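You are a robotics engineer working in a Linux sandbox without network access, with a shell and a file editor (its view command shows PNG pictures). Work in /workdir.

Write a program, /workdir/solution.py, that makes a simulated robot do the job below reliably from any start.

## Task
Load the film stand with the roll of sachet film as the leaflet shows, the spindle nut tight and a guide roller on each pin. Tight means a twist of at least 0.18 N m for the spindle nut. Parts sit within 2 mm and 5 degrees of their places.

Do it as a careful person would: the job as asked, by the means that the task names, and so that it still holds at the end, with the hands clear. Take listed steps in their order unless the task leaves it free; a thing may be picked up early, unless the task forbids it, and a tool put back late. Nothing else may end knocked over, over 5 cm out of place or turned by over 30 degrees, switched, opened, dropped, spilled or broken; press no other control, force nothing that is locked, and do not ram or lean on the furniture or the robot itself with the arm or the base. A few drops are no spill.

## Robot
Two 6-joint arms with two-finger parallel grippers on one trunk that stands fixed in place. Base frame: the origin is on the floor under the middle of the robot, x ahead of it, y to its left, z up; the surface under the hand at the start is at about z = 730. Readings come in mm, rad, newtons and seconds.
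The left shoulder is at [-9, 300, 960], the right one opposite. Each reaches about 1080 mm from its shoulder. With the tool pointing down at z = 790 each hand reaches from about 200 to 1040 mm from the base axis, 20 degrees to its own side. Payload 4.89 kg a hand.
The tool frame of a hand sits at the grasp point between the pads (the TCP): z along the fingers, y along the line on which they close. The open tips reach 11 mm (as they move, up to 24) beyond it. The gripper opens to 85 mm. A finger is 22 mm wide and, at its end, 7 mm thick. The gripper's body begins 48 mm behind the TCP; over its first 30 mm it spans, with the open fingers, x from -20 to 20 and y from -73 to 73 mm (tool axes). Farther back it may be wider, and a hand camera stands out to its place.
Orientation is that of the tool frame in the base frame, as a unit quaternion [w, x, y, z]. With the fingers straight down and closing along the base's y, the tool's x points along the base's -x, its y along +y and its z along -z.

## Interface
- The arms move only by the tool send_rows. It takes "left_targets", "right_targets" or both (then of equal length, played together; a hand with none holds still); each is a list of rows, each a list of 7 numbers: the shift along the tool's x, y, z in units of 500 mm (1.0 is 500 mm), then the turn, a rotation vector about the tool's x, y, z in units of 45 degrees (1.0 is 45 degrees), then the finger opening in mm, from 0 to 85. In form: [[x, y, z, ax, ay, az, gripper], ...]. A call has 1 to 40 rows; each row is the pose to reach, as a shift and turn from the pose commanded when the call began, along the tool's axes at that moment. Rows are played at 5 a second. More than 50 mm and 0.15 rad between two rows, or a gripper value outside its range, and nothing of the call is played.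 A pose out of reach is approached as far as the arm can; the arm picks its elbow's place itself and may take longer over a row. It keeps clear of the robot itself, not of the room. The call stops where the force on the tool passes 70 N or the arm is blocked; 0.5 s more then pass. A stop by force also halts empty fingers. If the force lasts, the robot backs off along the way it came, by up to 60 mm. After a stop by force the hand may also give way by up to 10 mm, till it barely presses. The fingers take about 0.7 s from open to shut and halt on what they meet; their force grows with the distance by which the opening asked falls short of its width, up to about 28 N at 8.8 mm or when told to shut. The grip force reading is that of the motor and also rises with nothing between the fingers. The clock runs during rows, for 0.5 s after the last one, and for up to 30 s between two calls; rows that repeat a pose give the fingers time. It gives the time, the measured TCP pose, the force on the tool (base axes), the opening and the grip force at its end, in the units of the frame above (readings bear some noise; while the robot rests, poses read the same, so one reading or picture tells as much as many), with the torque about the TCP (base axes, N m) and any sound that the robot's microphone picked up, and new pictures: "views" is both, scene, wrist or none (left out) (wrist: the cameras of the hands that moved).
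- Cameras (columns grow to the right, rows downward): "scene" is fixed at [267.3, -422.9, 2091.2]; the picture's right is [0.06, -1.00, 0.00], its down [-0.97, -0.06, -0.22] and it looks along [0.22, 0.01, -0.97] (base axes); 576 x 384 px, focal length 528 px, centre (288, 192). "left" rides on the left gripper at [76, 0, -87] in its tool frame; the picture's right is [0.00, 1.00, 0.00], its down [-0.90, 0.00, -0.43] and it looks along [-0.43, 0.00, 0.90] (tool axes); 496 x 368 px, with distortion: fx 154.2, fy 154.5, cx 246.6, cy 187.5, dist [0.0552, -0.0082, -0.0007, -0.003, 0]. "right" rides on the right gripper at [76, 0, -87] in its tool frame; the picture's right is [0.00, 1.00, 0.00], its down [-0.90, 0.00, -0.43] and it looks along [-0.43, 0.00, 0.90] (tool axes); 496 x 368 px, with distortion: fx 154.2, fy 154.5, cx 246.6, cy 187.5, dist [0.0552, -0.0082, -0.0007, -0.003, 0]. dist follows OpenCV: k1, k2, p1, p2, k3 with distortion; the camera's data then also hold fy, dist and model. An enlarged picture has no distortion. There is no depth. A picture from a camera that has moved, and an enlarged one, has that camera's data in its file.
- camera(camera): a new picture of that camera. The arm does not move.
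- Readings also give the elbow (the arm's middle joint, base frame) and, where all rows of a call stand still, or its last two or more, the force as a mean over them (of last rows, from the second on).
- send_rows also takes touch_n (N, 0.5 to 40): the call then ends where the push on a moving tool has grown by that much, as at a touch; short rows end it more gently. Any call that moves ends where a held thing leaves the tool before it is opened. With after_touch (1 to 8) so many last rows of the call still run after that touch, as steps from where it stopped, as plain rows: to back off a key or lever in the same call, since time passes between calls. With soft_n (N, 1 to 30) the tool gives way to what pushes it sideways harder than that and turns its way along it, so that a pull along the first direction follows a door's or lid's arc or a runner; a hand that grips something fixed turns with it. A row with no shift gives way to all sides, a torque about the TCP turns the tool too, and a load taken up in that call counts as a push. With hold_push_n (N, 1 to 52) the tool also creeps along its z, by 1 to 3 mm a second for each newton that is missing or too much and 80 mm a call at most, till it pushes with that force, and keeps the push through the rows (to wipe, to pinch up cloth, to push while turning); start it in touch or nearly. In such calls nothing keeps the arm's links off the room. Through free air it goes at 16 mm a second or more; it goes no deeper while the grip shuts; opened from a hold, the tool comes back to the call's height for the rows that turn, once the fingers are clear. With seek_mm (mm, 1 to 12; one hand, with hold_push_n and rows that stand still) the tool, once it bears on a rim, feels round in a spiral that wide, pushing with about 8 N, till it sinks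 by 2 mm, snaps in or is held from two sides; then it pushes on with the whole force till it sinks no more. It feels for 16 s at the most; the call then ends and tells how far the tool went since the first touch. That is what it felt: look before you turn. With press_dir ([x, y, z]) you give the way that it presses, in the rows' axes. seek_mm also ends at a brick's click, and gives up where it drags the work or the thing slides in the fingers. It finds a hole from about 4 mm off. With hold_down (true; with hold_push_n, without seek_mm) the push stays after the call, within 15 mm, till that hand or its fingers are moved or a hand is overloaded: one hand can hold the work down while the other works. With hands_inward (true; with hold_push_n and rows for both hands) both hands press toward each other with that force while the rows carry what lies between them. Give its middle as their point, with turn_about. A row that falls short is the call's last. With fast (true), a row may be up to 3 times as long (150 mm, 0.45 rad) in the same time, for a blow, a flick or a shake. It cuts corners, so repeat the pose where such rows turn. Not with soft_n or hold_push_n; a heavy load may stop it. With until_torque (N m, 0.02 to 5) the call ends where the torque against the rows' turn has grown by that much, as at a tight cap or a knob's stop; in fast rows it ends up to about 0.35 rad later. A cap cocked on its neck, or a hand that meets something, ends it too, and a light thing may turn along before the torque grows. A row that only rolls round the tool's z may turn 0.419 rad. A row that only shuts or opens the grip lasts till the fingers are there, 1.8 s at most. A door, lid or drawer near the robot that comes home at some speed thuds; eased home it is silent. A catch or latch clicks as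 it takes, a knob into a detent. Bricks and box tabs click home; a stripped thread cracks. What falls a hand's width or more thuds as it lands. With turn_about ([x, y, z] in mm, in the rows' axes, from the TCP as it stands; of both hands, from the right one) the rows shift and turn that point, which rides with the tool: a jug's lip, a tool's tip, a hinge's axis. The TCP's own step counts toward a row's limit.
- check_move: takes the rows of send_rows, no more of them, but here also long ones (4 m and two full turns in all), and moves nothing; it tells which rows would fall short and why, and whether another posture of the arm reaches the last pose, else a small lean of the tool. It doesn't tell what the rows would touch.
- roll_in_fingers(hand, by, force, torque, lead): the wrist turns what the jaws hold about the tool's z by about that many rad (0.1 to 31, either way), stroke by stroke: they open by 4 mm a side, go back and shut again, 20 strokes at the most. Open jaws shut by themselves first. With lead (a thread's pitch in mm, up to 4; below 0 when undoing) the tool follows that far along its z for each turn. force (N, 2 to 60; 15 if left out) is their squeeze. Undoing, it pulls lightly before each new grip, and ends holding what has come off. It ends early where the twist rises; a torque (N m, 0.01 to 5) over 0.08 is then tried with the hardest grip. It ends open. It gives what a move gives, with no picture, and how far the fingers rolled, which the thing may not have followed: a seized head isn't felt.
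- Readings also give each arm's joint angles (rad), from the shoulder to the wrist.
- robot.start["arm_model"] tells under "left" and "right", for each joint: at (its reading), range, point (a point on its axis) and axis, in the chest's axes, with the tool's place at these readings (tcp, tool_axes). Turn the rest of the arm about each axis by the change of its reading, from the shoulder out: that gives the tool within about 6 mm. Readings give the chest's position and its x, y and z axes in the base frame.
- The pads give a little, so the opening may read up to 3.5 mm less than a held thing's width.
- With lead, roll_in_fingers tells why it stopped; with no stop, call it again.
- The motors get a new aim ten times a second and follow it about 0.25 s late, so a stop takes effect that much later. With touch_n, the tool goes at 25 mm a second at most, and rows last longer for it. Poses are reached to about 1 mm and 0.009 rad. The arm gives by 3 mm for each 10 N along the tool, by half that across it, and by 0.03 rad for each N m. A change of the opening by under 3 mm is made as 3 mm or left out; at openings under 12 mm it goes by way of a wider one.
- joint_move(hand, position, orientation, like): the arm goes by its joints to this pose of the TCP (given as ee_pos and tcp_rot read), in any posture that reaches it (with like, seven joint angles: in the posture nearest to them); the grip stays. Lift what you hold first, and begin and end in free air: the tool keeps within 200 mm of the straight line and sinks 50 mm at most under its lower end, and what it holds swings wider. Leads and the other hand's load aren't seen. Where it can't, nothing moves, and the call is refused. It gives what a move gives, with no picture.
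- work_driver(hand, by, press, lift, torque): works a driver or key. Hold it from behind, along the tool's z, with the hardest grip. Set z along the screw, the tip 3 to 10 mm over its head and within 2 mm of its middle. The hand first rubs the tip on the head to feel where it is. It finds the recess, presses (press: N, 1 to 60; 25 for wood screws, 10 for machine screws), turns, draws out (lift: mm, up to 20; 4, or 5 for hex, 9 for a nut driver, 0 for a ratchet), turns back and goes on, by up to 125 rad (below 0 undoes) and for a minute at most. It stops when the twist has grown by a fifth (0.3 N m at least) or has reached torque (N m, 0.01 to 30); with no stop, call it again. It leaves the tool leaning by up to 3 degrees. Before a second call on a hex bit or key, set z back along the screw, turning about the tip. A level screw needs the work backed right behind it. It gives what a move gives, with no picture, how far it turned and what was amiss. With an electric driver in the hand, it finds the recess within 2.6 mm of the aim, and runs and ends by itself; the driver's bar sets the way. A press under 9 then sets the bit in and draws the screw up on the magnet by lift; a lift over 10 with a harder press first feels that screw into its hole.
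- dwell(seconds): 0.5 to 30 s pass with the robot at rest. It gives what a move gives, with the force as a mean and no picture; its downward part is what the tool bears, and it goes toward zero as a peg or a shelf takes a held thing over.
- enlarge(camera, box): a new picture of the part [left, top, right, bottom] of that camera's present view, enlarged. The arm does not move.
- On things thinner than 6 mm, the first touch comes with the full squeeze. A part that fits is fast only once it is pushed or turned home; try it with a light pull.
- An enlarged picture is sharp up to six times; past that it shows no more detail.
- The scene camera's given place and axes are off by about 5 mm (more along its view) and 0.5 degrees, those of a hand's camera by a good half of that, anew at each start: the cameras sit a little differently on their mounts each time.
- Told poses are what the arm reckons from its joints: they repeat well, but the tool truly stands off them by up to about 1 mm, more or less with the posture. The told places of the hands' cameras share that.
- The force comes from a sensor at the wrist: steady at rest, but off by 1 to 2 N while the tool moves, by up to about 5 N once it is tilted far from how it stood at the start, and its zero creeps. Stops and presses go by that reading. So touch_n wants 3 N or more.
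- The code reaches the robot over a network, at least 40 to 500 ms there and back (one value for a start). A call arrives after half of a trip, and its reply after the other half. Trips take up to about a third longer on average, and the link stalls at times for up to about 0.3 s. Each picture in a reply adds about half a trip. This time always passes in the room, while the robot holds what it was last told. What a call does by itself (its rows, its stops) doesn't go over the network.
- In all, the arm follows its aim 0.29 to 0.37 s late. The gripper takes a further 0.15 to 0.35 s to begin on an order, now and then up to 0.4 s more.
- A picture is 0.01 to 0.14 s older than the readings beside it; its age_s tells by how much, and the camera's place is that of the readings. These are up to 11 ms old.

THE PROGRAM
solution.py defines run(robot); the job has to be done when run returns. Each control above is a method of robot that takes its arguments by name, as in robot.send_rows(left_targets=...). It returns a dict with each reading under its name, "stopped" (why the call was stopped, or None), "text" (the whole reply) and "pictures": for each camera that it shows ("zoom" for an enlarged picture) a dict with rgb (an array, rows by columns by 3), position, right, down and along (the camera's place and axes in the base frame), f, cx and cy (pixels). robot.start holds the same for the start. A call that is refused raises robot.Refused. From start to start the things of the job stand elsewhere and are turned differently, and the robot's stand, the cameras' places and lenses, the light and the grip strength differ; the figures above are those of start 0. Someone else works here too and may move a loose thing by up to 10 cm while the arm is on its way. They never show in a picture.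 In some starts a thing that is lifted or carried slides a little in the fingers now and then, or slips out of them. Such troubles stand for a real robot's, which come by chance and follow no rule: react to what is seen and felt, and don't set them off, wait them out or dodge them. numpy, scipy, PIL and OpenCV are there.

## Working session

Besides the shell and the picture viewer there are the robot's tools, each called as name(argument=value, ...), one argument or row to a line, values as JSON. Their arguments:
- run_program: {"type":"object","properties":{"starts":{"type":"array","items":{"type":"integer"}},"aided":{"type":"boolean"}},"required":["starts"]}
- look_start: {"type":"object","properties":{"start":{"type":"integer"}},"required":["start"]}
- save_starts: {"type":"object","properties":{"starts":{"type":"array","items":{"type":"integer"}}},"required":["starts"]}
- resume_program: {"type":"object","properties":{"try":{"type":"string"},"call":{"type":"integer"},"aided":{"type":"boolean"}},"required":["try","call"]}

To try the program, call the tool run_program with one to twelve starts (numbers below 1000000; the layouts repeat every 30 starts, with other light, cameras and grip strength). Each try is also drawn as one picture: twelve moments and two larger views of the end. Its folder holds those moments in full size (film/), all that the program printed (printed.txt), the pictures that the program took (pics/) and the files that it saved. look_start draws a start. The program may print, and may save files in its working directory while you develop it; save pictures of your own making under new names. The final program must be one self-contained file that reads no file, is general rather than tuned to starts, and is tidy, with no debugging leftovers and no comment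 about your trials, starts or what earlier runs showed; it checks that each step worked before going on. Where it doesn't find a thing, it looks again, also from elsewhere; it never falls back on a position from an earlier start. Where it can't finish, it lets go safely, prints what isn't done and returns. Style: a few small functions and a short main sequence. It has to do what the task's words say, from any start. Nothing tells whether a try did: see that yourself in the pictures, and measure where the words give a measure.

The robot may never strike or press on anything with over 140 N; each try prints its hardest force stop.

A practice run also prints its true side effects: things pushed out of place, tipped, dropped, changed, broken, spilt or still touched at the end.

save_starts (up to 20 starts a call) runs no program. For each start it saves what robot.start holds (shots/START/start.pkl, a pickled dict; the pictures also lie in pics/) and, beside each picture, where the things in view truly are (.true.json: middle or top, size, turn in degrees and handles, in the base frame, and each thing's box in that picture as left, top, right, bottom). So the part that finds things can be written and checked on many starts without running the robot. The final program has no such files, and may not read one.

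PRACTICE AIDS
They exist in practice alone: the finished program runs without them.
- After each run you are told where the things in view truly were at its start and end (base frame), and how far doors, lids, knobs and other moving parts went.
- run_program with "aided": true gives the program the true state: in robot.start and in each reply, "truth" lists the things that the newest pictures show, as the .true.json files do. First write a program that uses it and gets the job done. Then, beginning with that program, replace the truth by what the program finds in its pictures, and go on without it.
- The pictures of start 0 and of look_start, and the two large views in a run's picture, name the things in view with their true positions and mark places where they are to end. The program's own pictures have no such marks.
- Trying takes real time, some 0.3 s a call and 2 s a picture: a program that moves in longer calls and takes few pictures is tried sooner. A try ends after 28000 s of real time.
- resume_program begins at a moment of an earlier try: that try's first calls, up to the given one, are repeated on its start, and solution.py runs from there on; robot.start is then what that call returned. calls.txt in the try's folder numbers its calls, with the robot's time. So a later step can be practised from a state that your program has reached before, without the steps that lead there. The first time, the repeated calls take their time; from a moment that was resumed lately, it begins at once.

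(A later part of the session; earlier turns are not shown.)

View /workdir/dev/m.png

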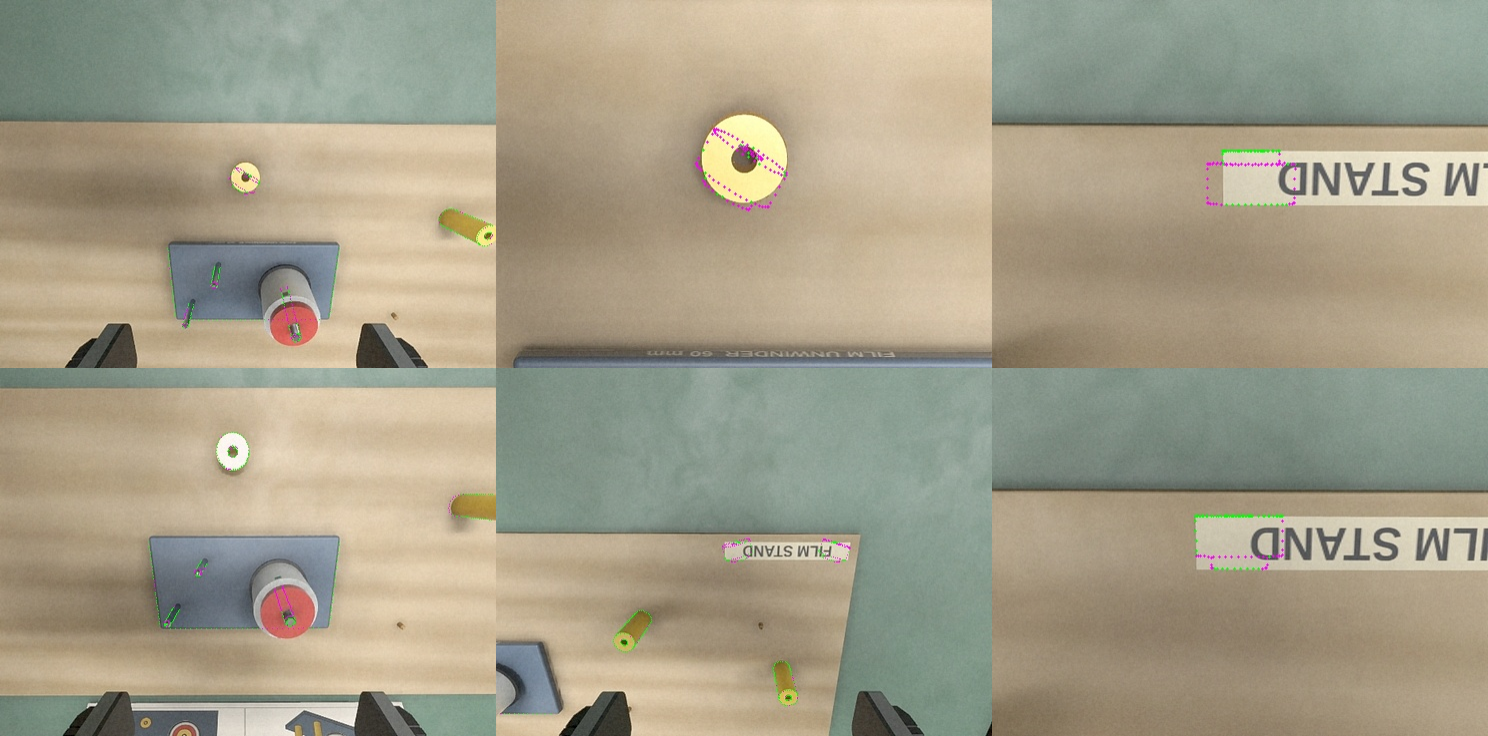

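```bash
cd /workdir && wc -l dev/main.py && sed -n 1,330p dev/main.py
```

```text
888 dev/main.py
"""Load the film stand: brake ring, hub, film roll, cone and nut on the spindle, a guide roller on each pin.

The right hand does the work. It measures the stand and the parts by fitting their outlines to the pictures
of its camera. Lengths are in mm and places are in the base frame, unless said otherwise.
"""
from collections import namedtuple
from contextlib import suppress
from functools import lru_cache
from itertools import product

import cv2
import numpy as np
from scipy.spatial.transform import Rotation

UP = np.array([0.0, 0.0, 1.0])
PLATE_HEIGHT = 754.0    # roughly, until the hand has touched the stand
CRUISE = 945.0          # at this height of the TCP, a held part passes over everything on the table
STANDOFF = 45.0         # from this far back the hand looks at a part before it takes it
SEATED = 4.0            # a part that is seen less far than this above its seat is home
MOUNTING_LEAN = 60      # degrees: a part gripped farther than this from its axis has to be turned over first
NUT_TORQUE = 0.25       # N m that the wrist has to feel at the nut
LAST_TORQUE = 0.38      # N m of the last turn, if the fingers can give that much
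NUT_PITCH = 1.25
THREAD_LENGTH = 7.5     # the nut stands this far above its seat when it is put on


class Trouble(Exception):
    """A step did not come out as it should."""


# ---------------------------------------------------------------- geometry

def unit(v):
    return v / np.maximum(np.linalg.norm(v, axis=-1, keepdims=True), 1e-9)


def spin(vector):
    return Rotation.from_rotvec(vector).as_matrix()


def angle(a, b):
    return np.degrees(np.arccos(np.clip(a @ b, -1, 1)))


def turn_onto(a, b, limit=180.0):
    """The shortest turn from direction a towards b, by no more than limit degrees."""
    return spin(unit(np.cross(a, b)) * np.radians(min(angle(a, b), limit)))


def facing(yaw=0.0, lean=0.0):
    """Tool axes with the fingers down, leaning about the line on which they close, turned about the vertical."""
    return spin(np.radians(yaw) * UP) @ spin([0, np.pi - np.radians(lean), 0])


class Pose(namedtuple("Pose", "at axes")):
    def __matmul__(self, other):
        return Pose(self.place(other.at), self.axes @ other.axes)

    def place(self, points):
        return self.at + np.asarray(points, float) @ self.axes.T

    def local(self, points):
        return (points - self.at) @ self.axes

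    def inverse(self):
        return Pose(-self.at @ self.axes, self.axes.T)

    def shifted(self, by):
        return Pose(self.at + by, self.axes)

    def flipped(self):
        return Pose(self.at, self.axes * [1, -1, -1])

    @property
    def axis(self):
        return self.axes[:, 2]


# ---------------------------------------------------------------- the things

class Lathe:
    """A round body, given by its profile of (radius, height) from the bottom up and the radius of its bore."""

    def __init__(self, profile, bore=0.0):
        self.profile, self.bore = np.array(profile, float), bore
        self.bottom, self.top = self.profile[[0, -1], 1]
        self.walls = [(low, high) for low, high in zip(profile, profile[1:]) if high[1] > low[1]]
        circles = profile + ([(bore, self.bottom), (bore, self.top)] if bore else [])
        r, z, a = np.array([(r, z, a) for r, z in circles
                            for a in np.linspace(0, 2 * np.pi, int(np.clip(3 * r, 24, 64)), endpoint=False)]).T
        self.rims = np.c_[r * np.cos(a), r * np.sin(a), z]
        self.rim_tangents = np.c_[-np.sin(a), np.cos(a), 0 * a]

    def radius(self, z):
        return np.interp(z, self.profile[:, 1], self.profile[:, 0], left=0, right=0)

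    def distance(self, points):
        """How near the nearest of the points comes to the body."""
        r, z = np.hypot(points[:, 0], points[:, 1]), points[:, 2]
        return min(np.hypot(np.maximum(r - max(r0, r1), 0), z - z.clip(z0, z1)).min()
                   for (r0, z0), (r1, z1) in self.walls)

    def edges(self, eye):
        """Points and tangents of the rims and flanks that show from the eye."""
        points, tangents = [self.rims], [self.rim_tangents]
        for (r0, z0), (r1, z1) in self.walls:
            cosine = (r0 + (r1 - r0) * (eye[2] - z0) / (z1 - z0)) / (np.hypot(*eye[:2]) + 1e-9)
            if abs(cosine) < 1:
                count = max(2, int((z1 - z0) / 2.5))
                for a in np.arctan2(eye[1], eye[0]) + np.array([-1, 1]) * np.arccos(cosine):
                    low, high = (np.array([r * np.cos(a), r * np.sin(a), z]) for r, z in ((r0, z0), (r1, z1)))
                    points.append(low + np.outer((np.arange(count) + 0.5) / count, high - low))
                    tangents.append(np.tile(high - low, (count, 1)))
        points, tangents = np.vstack(points), np.vstack(tangents)
        sight = points[:, None] + np.geomspace(0.3, 80, 24)[:, None] * unit(eye - points)[:, None]
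        r = np.hypot(sight[..., 0], sight[..., 1])
        seen = ~((r < self.radius(sight[..., 2]) - 0.03) & (r > self.bore + 0.03)).any(axis=1)
        return points[seen], tangents[seen]


class Part(Lathe):
    """It is gripped at the height waist, bite deep in the fingers; its middle ends seat above the plate."""

    def __init__(self, name, profile, bore, waist, bite, seat):
        super().__init__(profile, bore)
        self.name, self.waist, self.bite, self.seat = name, waist, bite, seat
        self.width = 2 * self.radius(waist)
        self.reversible = np.allclose(self.profile[::-1] * [1, -1], self.profile)

    def holds(self, lean):
        """The heights at which to grip: the waist, or the widest place to turn it over; a long part also at its end."""
        widest = np.mean(max(self.walls), axis=0)[1]
        return [self.waist if lean <= MOUNTING_LEAN else widest] + ([self.top - 7] if self.top > 20 else [])


class Stand:
    """The plate with the spindle and the two pins, measured from the foot of the spindle."""
    CORNERS = np.array([[-50, -130, 0], [50, -130, 0], [50, 60, 0], [-50, 60, 0]], float)
    BEVEL = 1.5
    TIPS = np.array([[0, 0, 102], [-26, -75, 54], [22, -107, 54]], float)
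    RODS = [Lathe([(4, -102), (4, -2.5), (3, 0)])] + 2 * [Lathe([(3, -54), (3, -2.5), (1.2, 0)])]
    PEGS = np.array([[50, 145, -2], [-70, 315, -2]], float)
    PEG = Lathe([(3, -12), (3, 0)])

    def edges(self, eye):
        """Points and tangents of the rods' outlines and of the plate's far edges."""
        points, tangents = [], []
        for tip, rod in zip(self.TIPS, self.RODS):
            p, t = rod.edges(eye - tip)
            keep = p[:, 2] > rod.bottom + 8
            points.append(p[keep] + tip)
            tangents.append(t[keep])
        for a, b in zip(self.CORNERS, np.roll(self.CORNERS, -1, axis=0)):
            outward = np.cross(unit(b - a), UP)
            if (eye - a) @ outward < 0:
                bevel = self.BEVEL * (unit(np.cross(b - a, eye - a)) - outward - UP)
                points.append(a + bevel + np.outer(np.linspace(0.06, 0.94, 30), b - a))
                tangents.append(np.tile(b - a, (30, 1)))
        return np.vstack(points), np.vstack(tangents)


STAND = Stand()
RING = Part("brake ring", [(18, -4), (18, 4)], 4.3, waist=0.5, bite=3, seat=4)
HUB = Part("flanged hub", [(30, -10.5), (30, -6.5), (12.3, -6.5), (12.3, 5.5), (10, 10.5)], 4.3,
           waist=0, bite=5, seat=18.5)
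ROLL = Part("film roll", [(15, -31), (15, -30), (27, -30), (27, 30), (15, 30), (15, 31)], 12.6,
            waist=8, bite=5, seat=43)
CONE = Part("clamping cone", [(10, -10.5), (12.3, -5.5), (12.3, 0.5), (22, 0.5), (22, 10.5)], 4.3,
            waist=6, bite=3, seat=73.5)
NUT = Part("spindle nut", [(9, -8), (9, -4), (14, -4), (14, 8)], 4.3, waist=1.5, bite=5, seat=92)
ROLLER = Part("guide roller", [(10, -31), (10, 31)], 3.3, waist=10, bite=5, seat=31)
STEPS = [(RING, 0), (HUB, 0), (ROLL, 0), (CONE, 0), (NUT, 0), (ROLLER, 1), (ROLLER, 2)]    # part and rod


class Bench:
    """What is known of the table: the stand on its board, and lists of (body, pose) of what else is there."""

    def __init__(self, stand):
        self.stand, self.loose, self.failed_grasps = stand, [], []
        bodies = zip(STAND.RODS + 2 * [STAND.PEG], stand.place([*STAND.TIPS, *STAND.PEGS]))
        self.fixed = [(body, Pose(at, np.eye(3))) for body, at in bodies]

    def tip(self, rod):
        return self.stand.place(STAND.TIPS[rod])

    def seat(self, part, rod):
        return Pose(np.r_[self.tip(rod)[:2], self.stand.at[2] + part.seat], np.eye(3))

    def floor(self, points, margin=0.0):
        """The height of the table, the board or the plate under each point."""
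        x, y, _ = np.moveaxis(self.stand.local(points), -1, 0)
        board = (abs(x + 10) < 160 + margin) & (abs(y + 35) < 450 + margin)
        plate = (abs(x) < 50 + margin) & (abs(y + 35) < 95 + margin)
        return self.stand.at[2] - 24 + 10 * board + 14 * plate

    def within(self, point):
        """Whether the point lies over the table, in front of the leaflet and a hand's width from the wall."""
        x, y, _ = self.stand.local(point)
        return -430 < x < 165 and abs(y) < 620

    def resting(self, part, pose):
        rims = pose.place(part.rims)
        return pose.shifted((self.floor(rims) - rims[:, 2]).max() * UP)

    def has_failed(self, tool):
        return any(np.linalg.norm(tool.at - other.at) < 8 and np.linalg.norm(tool.axes - other.axes) < 0.2
                   for other in self.failed_grasps)

    def headroom(self, points):
        return (points[:, 2] - self.floor(points, 2.0)).min()

    def room(self, points, ignore=None):
        """How near the points come to the leaflet, the side wall and the bodies, but for a loose one at ignore."""
        x, y, z = self.stand.local(points).T
        others = [item for item in self.loose if ignore is None or np.linalg.norm(item[1].at - ignore) > 15]
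        return min((175 + 0.5 * z - x).min(), (720 + y).min(),
                   *(body.distance(pose.local(points)) for body, pose in self.fixed + others))


# ---------------------------------------------------------------- measuring in pictures

LENS = Pose(np.array([76.3, 0.0, -87.9]), spin([0, -0.4447, 0]) @ spin(np.pi / 2 * UP))    # in the tool's frame
PART_SLACK = np.r_[3, 3, 3, 0.1, 0.1, 0, np.zeros(6)]
STAND_SLACK = np.r_[3, 3, 0, 0, 0, 0.02, 3, 3, 3, 0.005, 0.005, 0.005]


class View:
    """An undistorted picture; fix is the shift and turn from the told camera pose to the true one."""

    def __init__(self, picture, fix=np.zeros(6)):
        axes = Rotation.from_matrix([picture["right"], picture["down"], picture["along"]]).as_matrix()
        self.told, self.fix = Pose(np.array(picture["position"], float), axes.T), fix
        self.f, self.centre = picture["f"], np.array([picture["cx"], picture["cy"]]) - 0.5
        self.rgb = picture["rgb"].astype(np.float32)
        self.size = np.array(self.rgb.shape[1::-1])
        self.tone = cv2.GaussianBlur(np.sqrt(self.rgb + 8), (0, 0), 0.8)
        self.light = np.log(cv2.GaussianBlur(self.rgb, (0, 0), 0.8) + 5)

    @property
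    def tool(self):
        """The pose of the hand that took the picture; steadier than its own reading."""
        return self.told @ LENS.inverse()

    def camera(self, change=0.0):
        fix = self.fix + change
        return self.told @ Pose(fix[:3], spin(fix[3:]))

    def project(self, points, change=0.0):
        local = self.camera(change).local(points)
        return local[..., :2] / np.maximum(local[..., 2:], 1) * self.f + self.centre

    def onto_plane(self, pixels, height):
        camera = self.camera()
        rays = np.concatenate([(pixels - self.centre) / self.f, np.ones_like(pixels[..., :1])], -1) @ camera.axes.T
        return camera.at + rays * (height - camera.at[2]) / np.minimum(rays[..., 2:], -0.05)

    def shows(self, pixels):
        return ((pixels > 3) & (pixels < self.size - 4)).all(axis=-1)

    def silhouette(self, body, pose):
        a = np.linspace(0, 2 * np.pi, 20, endpoint=False)
        r, z = body.profile.T[..., None]
        rims = self.project(pose.place(np.stack([r * np.cos(a), r * np.sin(a), z + 0 * a], -1)))
        mask = np.zeros(self.rgb.shape[:2], np.uint8)
        for pair in zip(rims, rims[1:]):
            cv2.fillConvexPoly(mask, cv2.convexHull((4 * np.vstack(pair)).clip(-2e4, 2e4).astype(np.int32)), 1, shift=2)
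        return mask

    def outline(self, shape, pose):
        """The shape's edge points that lie in the picture, with their pixels and the edges' normals there."""
        points, tangents = shape.edges(pose.local(self.camera().at))
        pixels = self.project(pose.place(points))
        along = unit(self.project(pose.place(points + 0.01 * unit(tangents))) - pixels)
        inside = self.shows(pixels)
        return points[inside], pixels[inside], along[inside, ::-1] * [1, -1]

    def snap(self, pixels, normals, reach):
        """How far along each normal the picture's edge lies, and a weight for how clear it is."""
        if not len(pixels):
            return np.zeros(0), np.zeros(0)
        steps = np.arange(-reach - 1, reach + 1.01, 0.5)
        lines = (pixels[:, None] + steps[:, None] * normals[:, None]).astype(np.float32)
        along = (normals[:, None, ::-1] * [1, -1]).astype(np.float32)
        profile = np.mean([cv2.remap(self.tone, lines + aside * along, None, cv2.INTER_LINEAR,
                                     borderMode=cv2.BORDER_REPLICATE) for aside in (-1.5, 0, 1.5)], axis=0)
        slope, steps = np.linalg.norm(profile[:, 2:] - profile[:, :-2], axis=2), steps[1:-1]
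        best = np.argmax((slope * np.exp(-0.5 * (steps / reach) ** 2))[:, 1:-1], axis=1) + 1
        before, peak, after = (slope[np.arange(len(best)), best + k] for k in (-1, 0, 1))
        found = (peak >= before) & (peak >= after)
        offsets = steps[best] + found * 0.25 * (before - after) / np.minimum(before - 2 * peak + after, -1e-6)
        return offsets, found * np.clip(peak / 0.5, 0, 1) ** 2


def agreement(shape, pose, view):
    """The share of the outline that lies on edges of the picture."""
    _, pixels, normals = view.outline(shape, pose)
    offsets, weights = view.snap(pixels, normals, 3)
    return np.sum(weights * (np.abs(offsets) < 1.3)) / max(len(pixels), 40)


def slide(shape, pose, view, span):
    """Shift the pose across the line of sight, by up to span, to where its outline best lies on edges."""
    _, pixels, normals = view.outline(shape, pose)
    if not len(pixels):
        return pose
    scale = view.f / view.camera().local(pose.at)[2]
    stride = max(1.5, span * scale / 20)
    blurred = cv2.GaussianBlur(view.tone, (0, 0), 0.5 * stride)
    gx, gy = (cv2.Sobel(blurred, -1, *order) * stride / 8 for order in ((1, 0), (0, 1)))
    xx, xy, yy = (gx * gx).sum(2), (gx * gy).sum(2), (gy * gy).sum(2)
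    field = np.dstack([xx - yy, 2 * xy]) / (xx + yy + 0.3)[..., None]
    shifts = np.array(list(product(np.arange(-span * scale, span * scale + 1e-6, stride), repeat=2)))
    values = cv2.remap(field, (shifts[:, None] + pixels).astype(np.float32), None, cv2.INTER_LINEAR)
    scores = np.sum(values * np.c_[normals[:, 0] ** 2 - normals[:, 1] ** 2, 2 * normals.prod(axis=1)], axis=(1, 2))
    return pose.shifted(view.camera().axes[:, :2] @ shifts[scores.argmax()] / scale)


def refine(shape, pose, views, reaches, slack):
    """Draw the outline onto the nearest edges; slack tells how freely the pose and the cameras' fix may change."""
    free = np.diag(slack)[slack > 0]
    for reach in reaches:
        marks = [(view, *view.outline(shape, pose)) for view in views]
        offsets, weights = np.hstack([view.snap(pixels, normals, reach) for view, _, pixels, normals in marks])

        def moved(change):
            return Pose(pose.at + change[:3], pose.axes @ spin(change[3:6]))

        def shifts(change):
            return np.hstack([((view.project(moved(change).place(points), change[6:]) - pixels) * normals).sum(1)
                              for view, points, pixels, normals in marks])
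```

```bash
cd /workdir && sed -n 330,620p dev/main.py
```

```text
                              for view, points, pixels, normals in marks])

        jacobian = np.array([shifts(1e-3 * way) / 1e-3 for way in free]).T
        step, damping = np.zeros(len(free)), (0.5 * reach) ** 2 * np.eye(len(free))
        for _ in range(8):
            trust = weights / (1 + ((offsets - jacobian @ step) / (0.3 * reach)) ** 2)
            step = np.linalg.solve(jacobian.T @ (jacobian * trust[:, None]) + damping, jacobian.T @ (trust * offsets))
        pose = moved(step @ free)
        for view in views:
            view.fix = view.fix + (step @ free)[6:]
    return pose


def best_fit(part, guesses, view, span=6.0):
    """The best pose that grows out of the guesses, the first one being favoured; None if the part isn't there."""
    fits = [refine(part, slide(part, guess, view, span), [view], (8, 5, 3, 2, 2), PART_SLACK) for guess in guesses]
    scores = [agreement(part, fit, view) - 0.05 * (k > 0) for k, fit in enumerate(fits)]
    return fits[np.argmax(scores)] if max(scores) > 0.42 else None


# ---------------------------------------------------------------- spotting things by their colour

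ATTITUDES = [spin(np.radians(tilt) * np.array([np.cos(a), np.sin(a), 0]))
             for tilt, count in ((0, 1), (20, 8), (42, 12), (65, 12), (90, 24), (140, 12), (180, 1))
             for a in np.arange(count) * 2 * np.pi / count]


def blobs(mask):
    mask = cv2.morphologyEx(mask.astype(np.uint8), cv2.MORPH_OPEN, np.ones((3, 3), np.uint8))
    return cv2.findContours(mask, cv2.RETR_EXTERNAL, cv2.CHAIN_APPROX_NONE)[0]


def centroid(mask):
    moments = cv2.moments(mask, True)
    return np.array([moments["m10"], moments["m01"]]) / max(moments["m00"], 1)


def spot_stand(view):
    """The stand, as the rectangle of the plate's size that is bluer than the wood around it; None if there is none."""
    blueness = view.light[..., 2] - view.light[..., 0]
    found = []
    for contour in (contour for level in np.arange(-0.3, 0.4, 0.1) for contour in blobs(blueness > level)):
        rim = view.onto_plane(contour[:, 0].astype(float), PLATE_HEIGHT)[:, :2].astype(np.float32)
        middle, sides, yaw = cv2.minAreaRect(rim)
        yaw = (yaw + 90 * (sides[0] > sides[1]) + 90) % 180 - 90
        error = np.abs(np.sort(sides) - [100, 190]).max()
        if error < 25 and cv2.contourArea(rim) > 0.7 * 100 * 190 and middle[0] > 350:
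            plate = Pose(np.array([*middle, PLATE_HEIGHT]), spin(np.radians(yaw) * UP))
            strips = plate.place([[(side * x, y, 0) for side in (-1, 1) for y in range(-80, 81, 10)] for x in (30, 66)])
            u, v = np.clip(view.project(strips), 0, view.size - 1).astype(int).T
            on, beside = np.median(blueness[v, u], axis=0)
            if 0.45 < on - beside < 0.9:
                found.append((error, Pose(plate.place(-STAND.CORNERS.mean(axis=0)), plate.axes)))
    return min(found, key=lambda item: item[0])[1] if found else None


def tints(view, bench):
    """For each part, the pixels that have its colour, judged against the wood, and that nothing known explains."""
    pixels = np.stack(np.meshgrid(*map(np.arange, view.size)), -1).astype(float)
    board = bench.stand.at[2] - 14
    ground = view.onto_plane(pixels, board)
    light = view.light - np.median(view.light[abs(bench.floor(ground) - board) < 1], axis=0)
    red, yellow, bright = light[..., 0] - light[..., 1], light[..., 1] - light[..., 2], light.mean(axis=2)
    brass = (yellow > 0.25) & (yellow > 1.8 * red)
    grey = (red > -0.22) & (red < -0.06) & (yellow < 0.05) & (red + yellow > -0.48)
    dark = (abs(red) < 0.2) & (abs(yellow) < 0.3) & (bright < -1.05)
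    masks = {RING: (red > 0.13) & (yellow > 0.12) & (yellow < 2.2 * red),
             HUB: dark | grey & (yellow < -0.13) & (bright < -0.15),
             ROLL: grey & (bright > -0.9),
             CONE: (red > 0.25) & (yellow < 0.2 * red),
             NUT: brass | grey & (yellow < -0.1) & (bright > 0.1),
             ROLLER: brass}
    known = sum(view.silhouette(*item) for item in bench.fixed)
    for side in (-1, 1):
        finger = hull(85)[(hull(85)[:, 2] > -45) & (side * hull(85)[:, 1] > 0)]
        cv2.fillConvexPoly(known, cv2.convexHull(view.project(view.tool.place(finger)).astype(np.int32)), 1)
    free = (cv2.dilate(known, np.ones((5, 5), np.uint8)) == 0) & (bench.stand.local(ground)[..., 0] < 200)
    return {part: cv2.morphologyEx(np.uint8(mask & free), cv2.MORPH_CLOSE, np.ones((3, 3), np.uint8))
            for part, mask in masks.items()}


def match_blob(view, bench, part, blob):
    """How well the part, lying in the best of its attitudes, covers the blob, and its likeliest poses."""
    matches, middle = [], centroid(blob)
    for axes in ATTITUDES:
        if part.reversible and axes[2, 2] < -0.1:
            continue
        aim, pose = middle, Pose(bench.stand.at, axes)
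        for _ in range(3):
            for _ in range(2):
                pose = bench.resting(part, Pose(view.onto_plane(aim, pose.at[2]), axes))
            mask = view.silhouette(part, pose)
            aim = aim + middle - centroid(mask)
        overlap = np.count_nonzero(mask & blob) / np.count_nonzero(mask | blob)
        matches.append((overlap + 0.06 * (axes[2, 2] > 0.99), pose))
    matches.sort(key=lambda match: -match[0])
    return matches[0][0], [pose for _, pose in matches[:8]]


def spot_parts(view, bench):
    """The loose parts in the view as (score, part, likely poses), the surest first."""
    found = []
    for part, mask in tints(view, bench).items():
        for contour in blobs(mask):
            blob = cv2.drawContours(np.zeros_like(mask), [contour], 0, 1, -1)
            upright = Pose(view.onto_plane(centroid(blob), bench.stand.at[2]), np.eye(3))
            if 0.2 < np.count_nonzero(blob) / max(np.count_nonzero(view.silhouette(part, upright)), 1) < 4:
                found.append((*match_blob(view, bench, part, blob), part, blob > 0))
    found.sort(key=lambda item: -item[0])
    return [(score, part, poses) for score, poses, part, blob in found if score > 0.5 and bench.within(poses[0].at)
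            and not any(rival > score + 0.03 and other[blob].mean() > 0.5 for rival, _, _, other in found)]


# ---------------------------------------------------------------- the hand

PLAIN_POSTURE = [0.0, 0.2, 0.0, 1.8, 2.0, 1.57, 0.0]    # joint angles: elbow up, fingers down, wrist mid-range


def tip_reach(gap):
    """How far the fingertips reach beyond the TCP."""
    return np.interp(gap, [0, 12, 26, 36, 44, 54, 70, 85], [24.3, 25, 24.6, 23.5, 22.6, 21, 17, 11.5])


@lru_cache
def hull(gap):
    """Points in the tool's frame that fill the hand, with its fingers this far apart."""
    inner, tip = gap / 2, tip_reach(gap)
    boxes = [(3, (-11, 11), (inner, inner + 7.5), (tip - 8, tip)),            # fingertip
             (5, (-11, 11), (inner, inner + 13), (tip - 40, tip - 8)),        # finger
             (8, (-20, 20), (inner, inner + 35), (-55, tip - 41)),            # linkage
             (5, (-20, 20), (0, 73), (-53, -48)),                             # palm
             (12, (-38, 38), (0, 73), (-200, -78)),                           # body
             (12, (-55, 98), (0, 15), (-122, -84)),                           # camera and plug
             (20, (-60, 60), (0, 60), (-300, -200))]                          # wrist
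    half = np.array([point for spacing, *spans in boxes for point in
                     product(*(np.linspace(a, b, int(np.ceil((b - a) / spacing)) + 1) for a, b in spans))])
    return np.vstack([half, half * [1, -1, 1]])


class Hand:
    def __init__(self, robot, side):
        self.robot, self.side, self.reply = robot, side, robot.start
        self.lens = robot.camera(camera=side)["pictures"][side]
        self.opening, self.fix = 85.0, np.zeros(6)
        self.taken_at = None

    def read(self, name):
        return np.array(self.reply[f"{self.side}_{name}"], float)

    @property
    def pose(self):
        return Pose(self.read("ee_pos"), Rotation.from_quat(np.roll(self.read("tcp_rot"), -1)).as_matrix())

    @property
    def gap(self):
        return round(float(self.read("finger_gap")), 1)

    @property
    def holding(self):
        return self.gap > self.opening + 4

    def rows(self, goal, step, start=None):
        change = (start or self.pose).inverse() @ goal
        turn = Rotation.from_matrix(change.axes).as_rotvec()
        count = int(np.clip(np.ceil(max(np.linalg.norm(change.at) / step, np.linalg.norm(turn) / 0.14)), 1, 39))
        row = np.r_[change.at / 500, turn / (np.pi / 4)]
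        return [[*(row * k / count).tolist(), float(self.opening)] for k in range(1, count + 1)]

    def send(self, rows, **options):
        self.reply = self.robot.send_rows(**{f"{self.side}_targets": rows + rows[-1:]}, **options)
        if "out of reach" in self.reply["text"]:
            raise Trouble("a pose was out of reach")
        return self.reply["stopped"]

    def can_play(self, rows):
        return "fall short" not in self.robot.check_move(**{f"{self.side}_targets": rows})["text"]

    def reaches(self, *goals):
        """Whether the arm can come down from the cruising height and pass the goals, well clear of its own body."""
        rows = self.rows(cruising(goals[0]), 1000)
        for start, goal in zip((cruising(goals[0]), *goals), goals):
            nearer = np.linspace(start.at, goal.at, 6) - [20, 0, 0]
            rows += [self.rows(Pose(at, goal.axes), np.inf)[-1] for at in (*nearer, goal.at)]
        return self.can_play(rows)

    def move(self, goal, step=40.0, start=None):
        """A straight move through free air."""
        rows = self.rows(goal, step, start)
        if np.abs(rows[-1][:6]).max() > 0.003 and (stopped := self.send(rows)):
            raise Trouble(f"a move was stopped: {stopped}")

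    def swing(self, goal):
        """A move by the joints, into the posture most like the plain one."""
        x, y, z, w = Rotation.from_matrix(goal.axes).as_quat().tolist()
        self.reply = self.robot.joint_move(hand=self.side, position=goal.at.tolist(), orientation=[w, x, y, z],
                                           like=PLAIN_POSTURE)

    def feel(self, goal, step=4.0, start=None, force=5):
        """A slow move that ends at a touch; tells whether it did."""
        return bool(self.send(self.rows(goal, step, start), touch_n=force))

    def travel(self, goal):
        """Up to the cruising height, across (by the joints, if no straight way leads there) and down to the goal."""
        step = 20 if self.holding else 40
        self.move(cruising(self.pose), step)
        if self.can_play(self.rows(cruising(goal), step)):
            self.move(cruising(goal), step)
        else:
            self.move(self.pose.shifted(60 * UP), step)
            self.swing(cruising(goal).shifted(60 * UP))
        self.move(goal, step)

    def grip(self, opening):
        self.opening = opening
        self.send(2 * [[0, 0, 0, 0, 0, 0, float(opening)]])

    def twist(self, **how):
        """Turn what lies between the fingers, stroke by stroke; tells whether the twist rose to the torque."""
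        self.reply = self.robot.roll_in_fingers(hand=self.side, **how)
        return "torque asked" in (self.reply["stopped"] or "")

    def look(self, point, radius):
        """An enlarged view of what lies within radius of the point."""
        x, y, z = (self.pose @ LENS).local(point)
        lens, r2 = self.lens, (x * x + y * y) / z ** 2
        scale = lens["f"] * (1 + lens["dist"][0] * r2 + lens["dist"][1] * r2 ** 2) / z
        size = np.array(lens["rgb"].shape[1::-1])
        half = size * np.clip(scale * radius / size[1], 1 / 12, 0.5)
        middle = np.clip([lens["cx"] + scale * x, lens["cy"] + scale * y], half, size - half)
        box = np.r_[middle - half, middle + half].round().astype(int).tolist()
        return View(self.robot.enlarge(camera=self.side, box=box)["pictures"]["zoom"], self.fix)

    def peer(self, point, radius):
        """Go above the point and look at it, with the fingers wide open; None if it is too far."""
        self.opening = 85.0
        goals = [Pose(point - facing(0, lean) @ [26, 0, 250], facing(0, lean)) for lean in (0, 12, 24, -15)]
        goal = next(filter(self.reaches, goals), None)
        if goal:
            self.travel(goal)
        return self.look(point, radius) if goal else None


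def cruising(pose):
    return pose.shifted(max(CRUISE - pose.at[2], 0) * UP)


def backed(tool, by):
    return tool.shifted(-by * tool.axis)


# ---------------------------------------------------------------- finding the stand and the parts

SEARCH_ROWS = ((-40, (-35, 265, -335)), (-270, (-335, -35, 265)), (80, (415, 115, -185, -485)), (-130, (-520, 480)))


def find_stand(hand):
    """Look for the stand in the scene picture, then over the table with the hand's camera."""
    hint = spot_stand(View(hand.robot.camera(camera="scene")["pictures"]["scene"]))
    places = [hint.at] if hint else []
    for x, y, *_ in places + list(product((700, 550, 850), (-400, -150, -650))):
        view = hand.peer(np.array([x, y, PLATE_HEIGHT - 14]), 230)
        if stand := view and spot_stand(view):
            return stand
    raise Trouble("the stand was not found")


def measure_stand(hand):
    """Measure the stand, and how the camera sits on the hand, from four sides and by a touch on the spindle."""
    stand, views = find_stand(hand), []
    top = stand.place(STAND.TIPS[0])
    for yaw, offset in ((-70, (20, 0, 60)), (70, (20, 0, 60)), (0, (30, -60, 45)), (0, (0, 0, 45))):
        hand.move(Pose(top - facing(yaw) @ offset, facing(yaw)))
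        views += [hand.look(stand.place([0, -35, 10]), 110), hand.look(stand.place([0, 0, 85]), 10)]
    stand = refine(STAND, stand, views[::2], (16, 12, 9, 6), STAND_SLACK)
    hand.grip(0)
    hand.move(Pose(stand.place(STAND.TIPS[0]) + 40 * UP, facing()))
    touched = hand.feel(hand.pose.shifted(-28 * UP), 3)
    stand = stand.shifted((hand.pose.at[2] - tip_reach(0) - top[2]) * UP)
    hand.move(hand.pose.shifted(40 * UP))
    hand.grip(85)
    for view in views:
        view.fix = views[0].fix
    stand = refine(STAND, stand, views, (8, 6, 4, 3, 2, 2), STAND_SLACK)
    if not touched or np.mean([agreement(STAND, stand, view) for view in views]) < 0.45:
        raise Trouble("the stand could not be measured")
    hand.fix = views[0].fix
    return stand


def measure_loose(hand, bench, part, guesses):
    """The pose of a loose part, from close up; None if it isn't there."""
```

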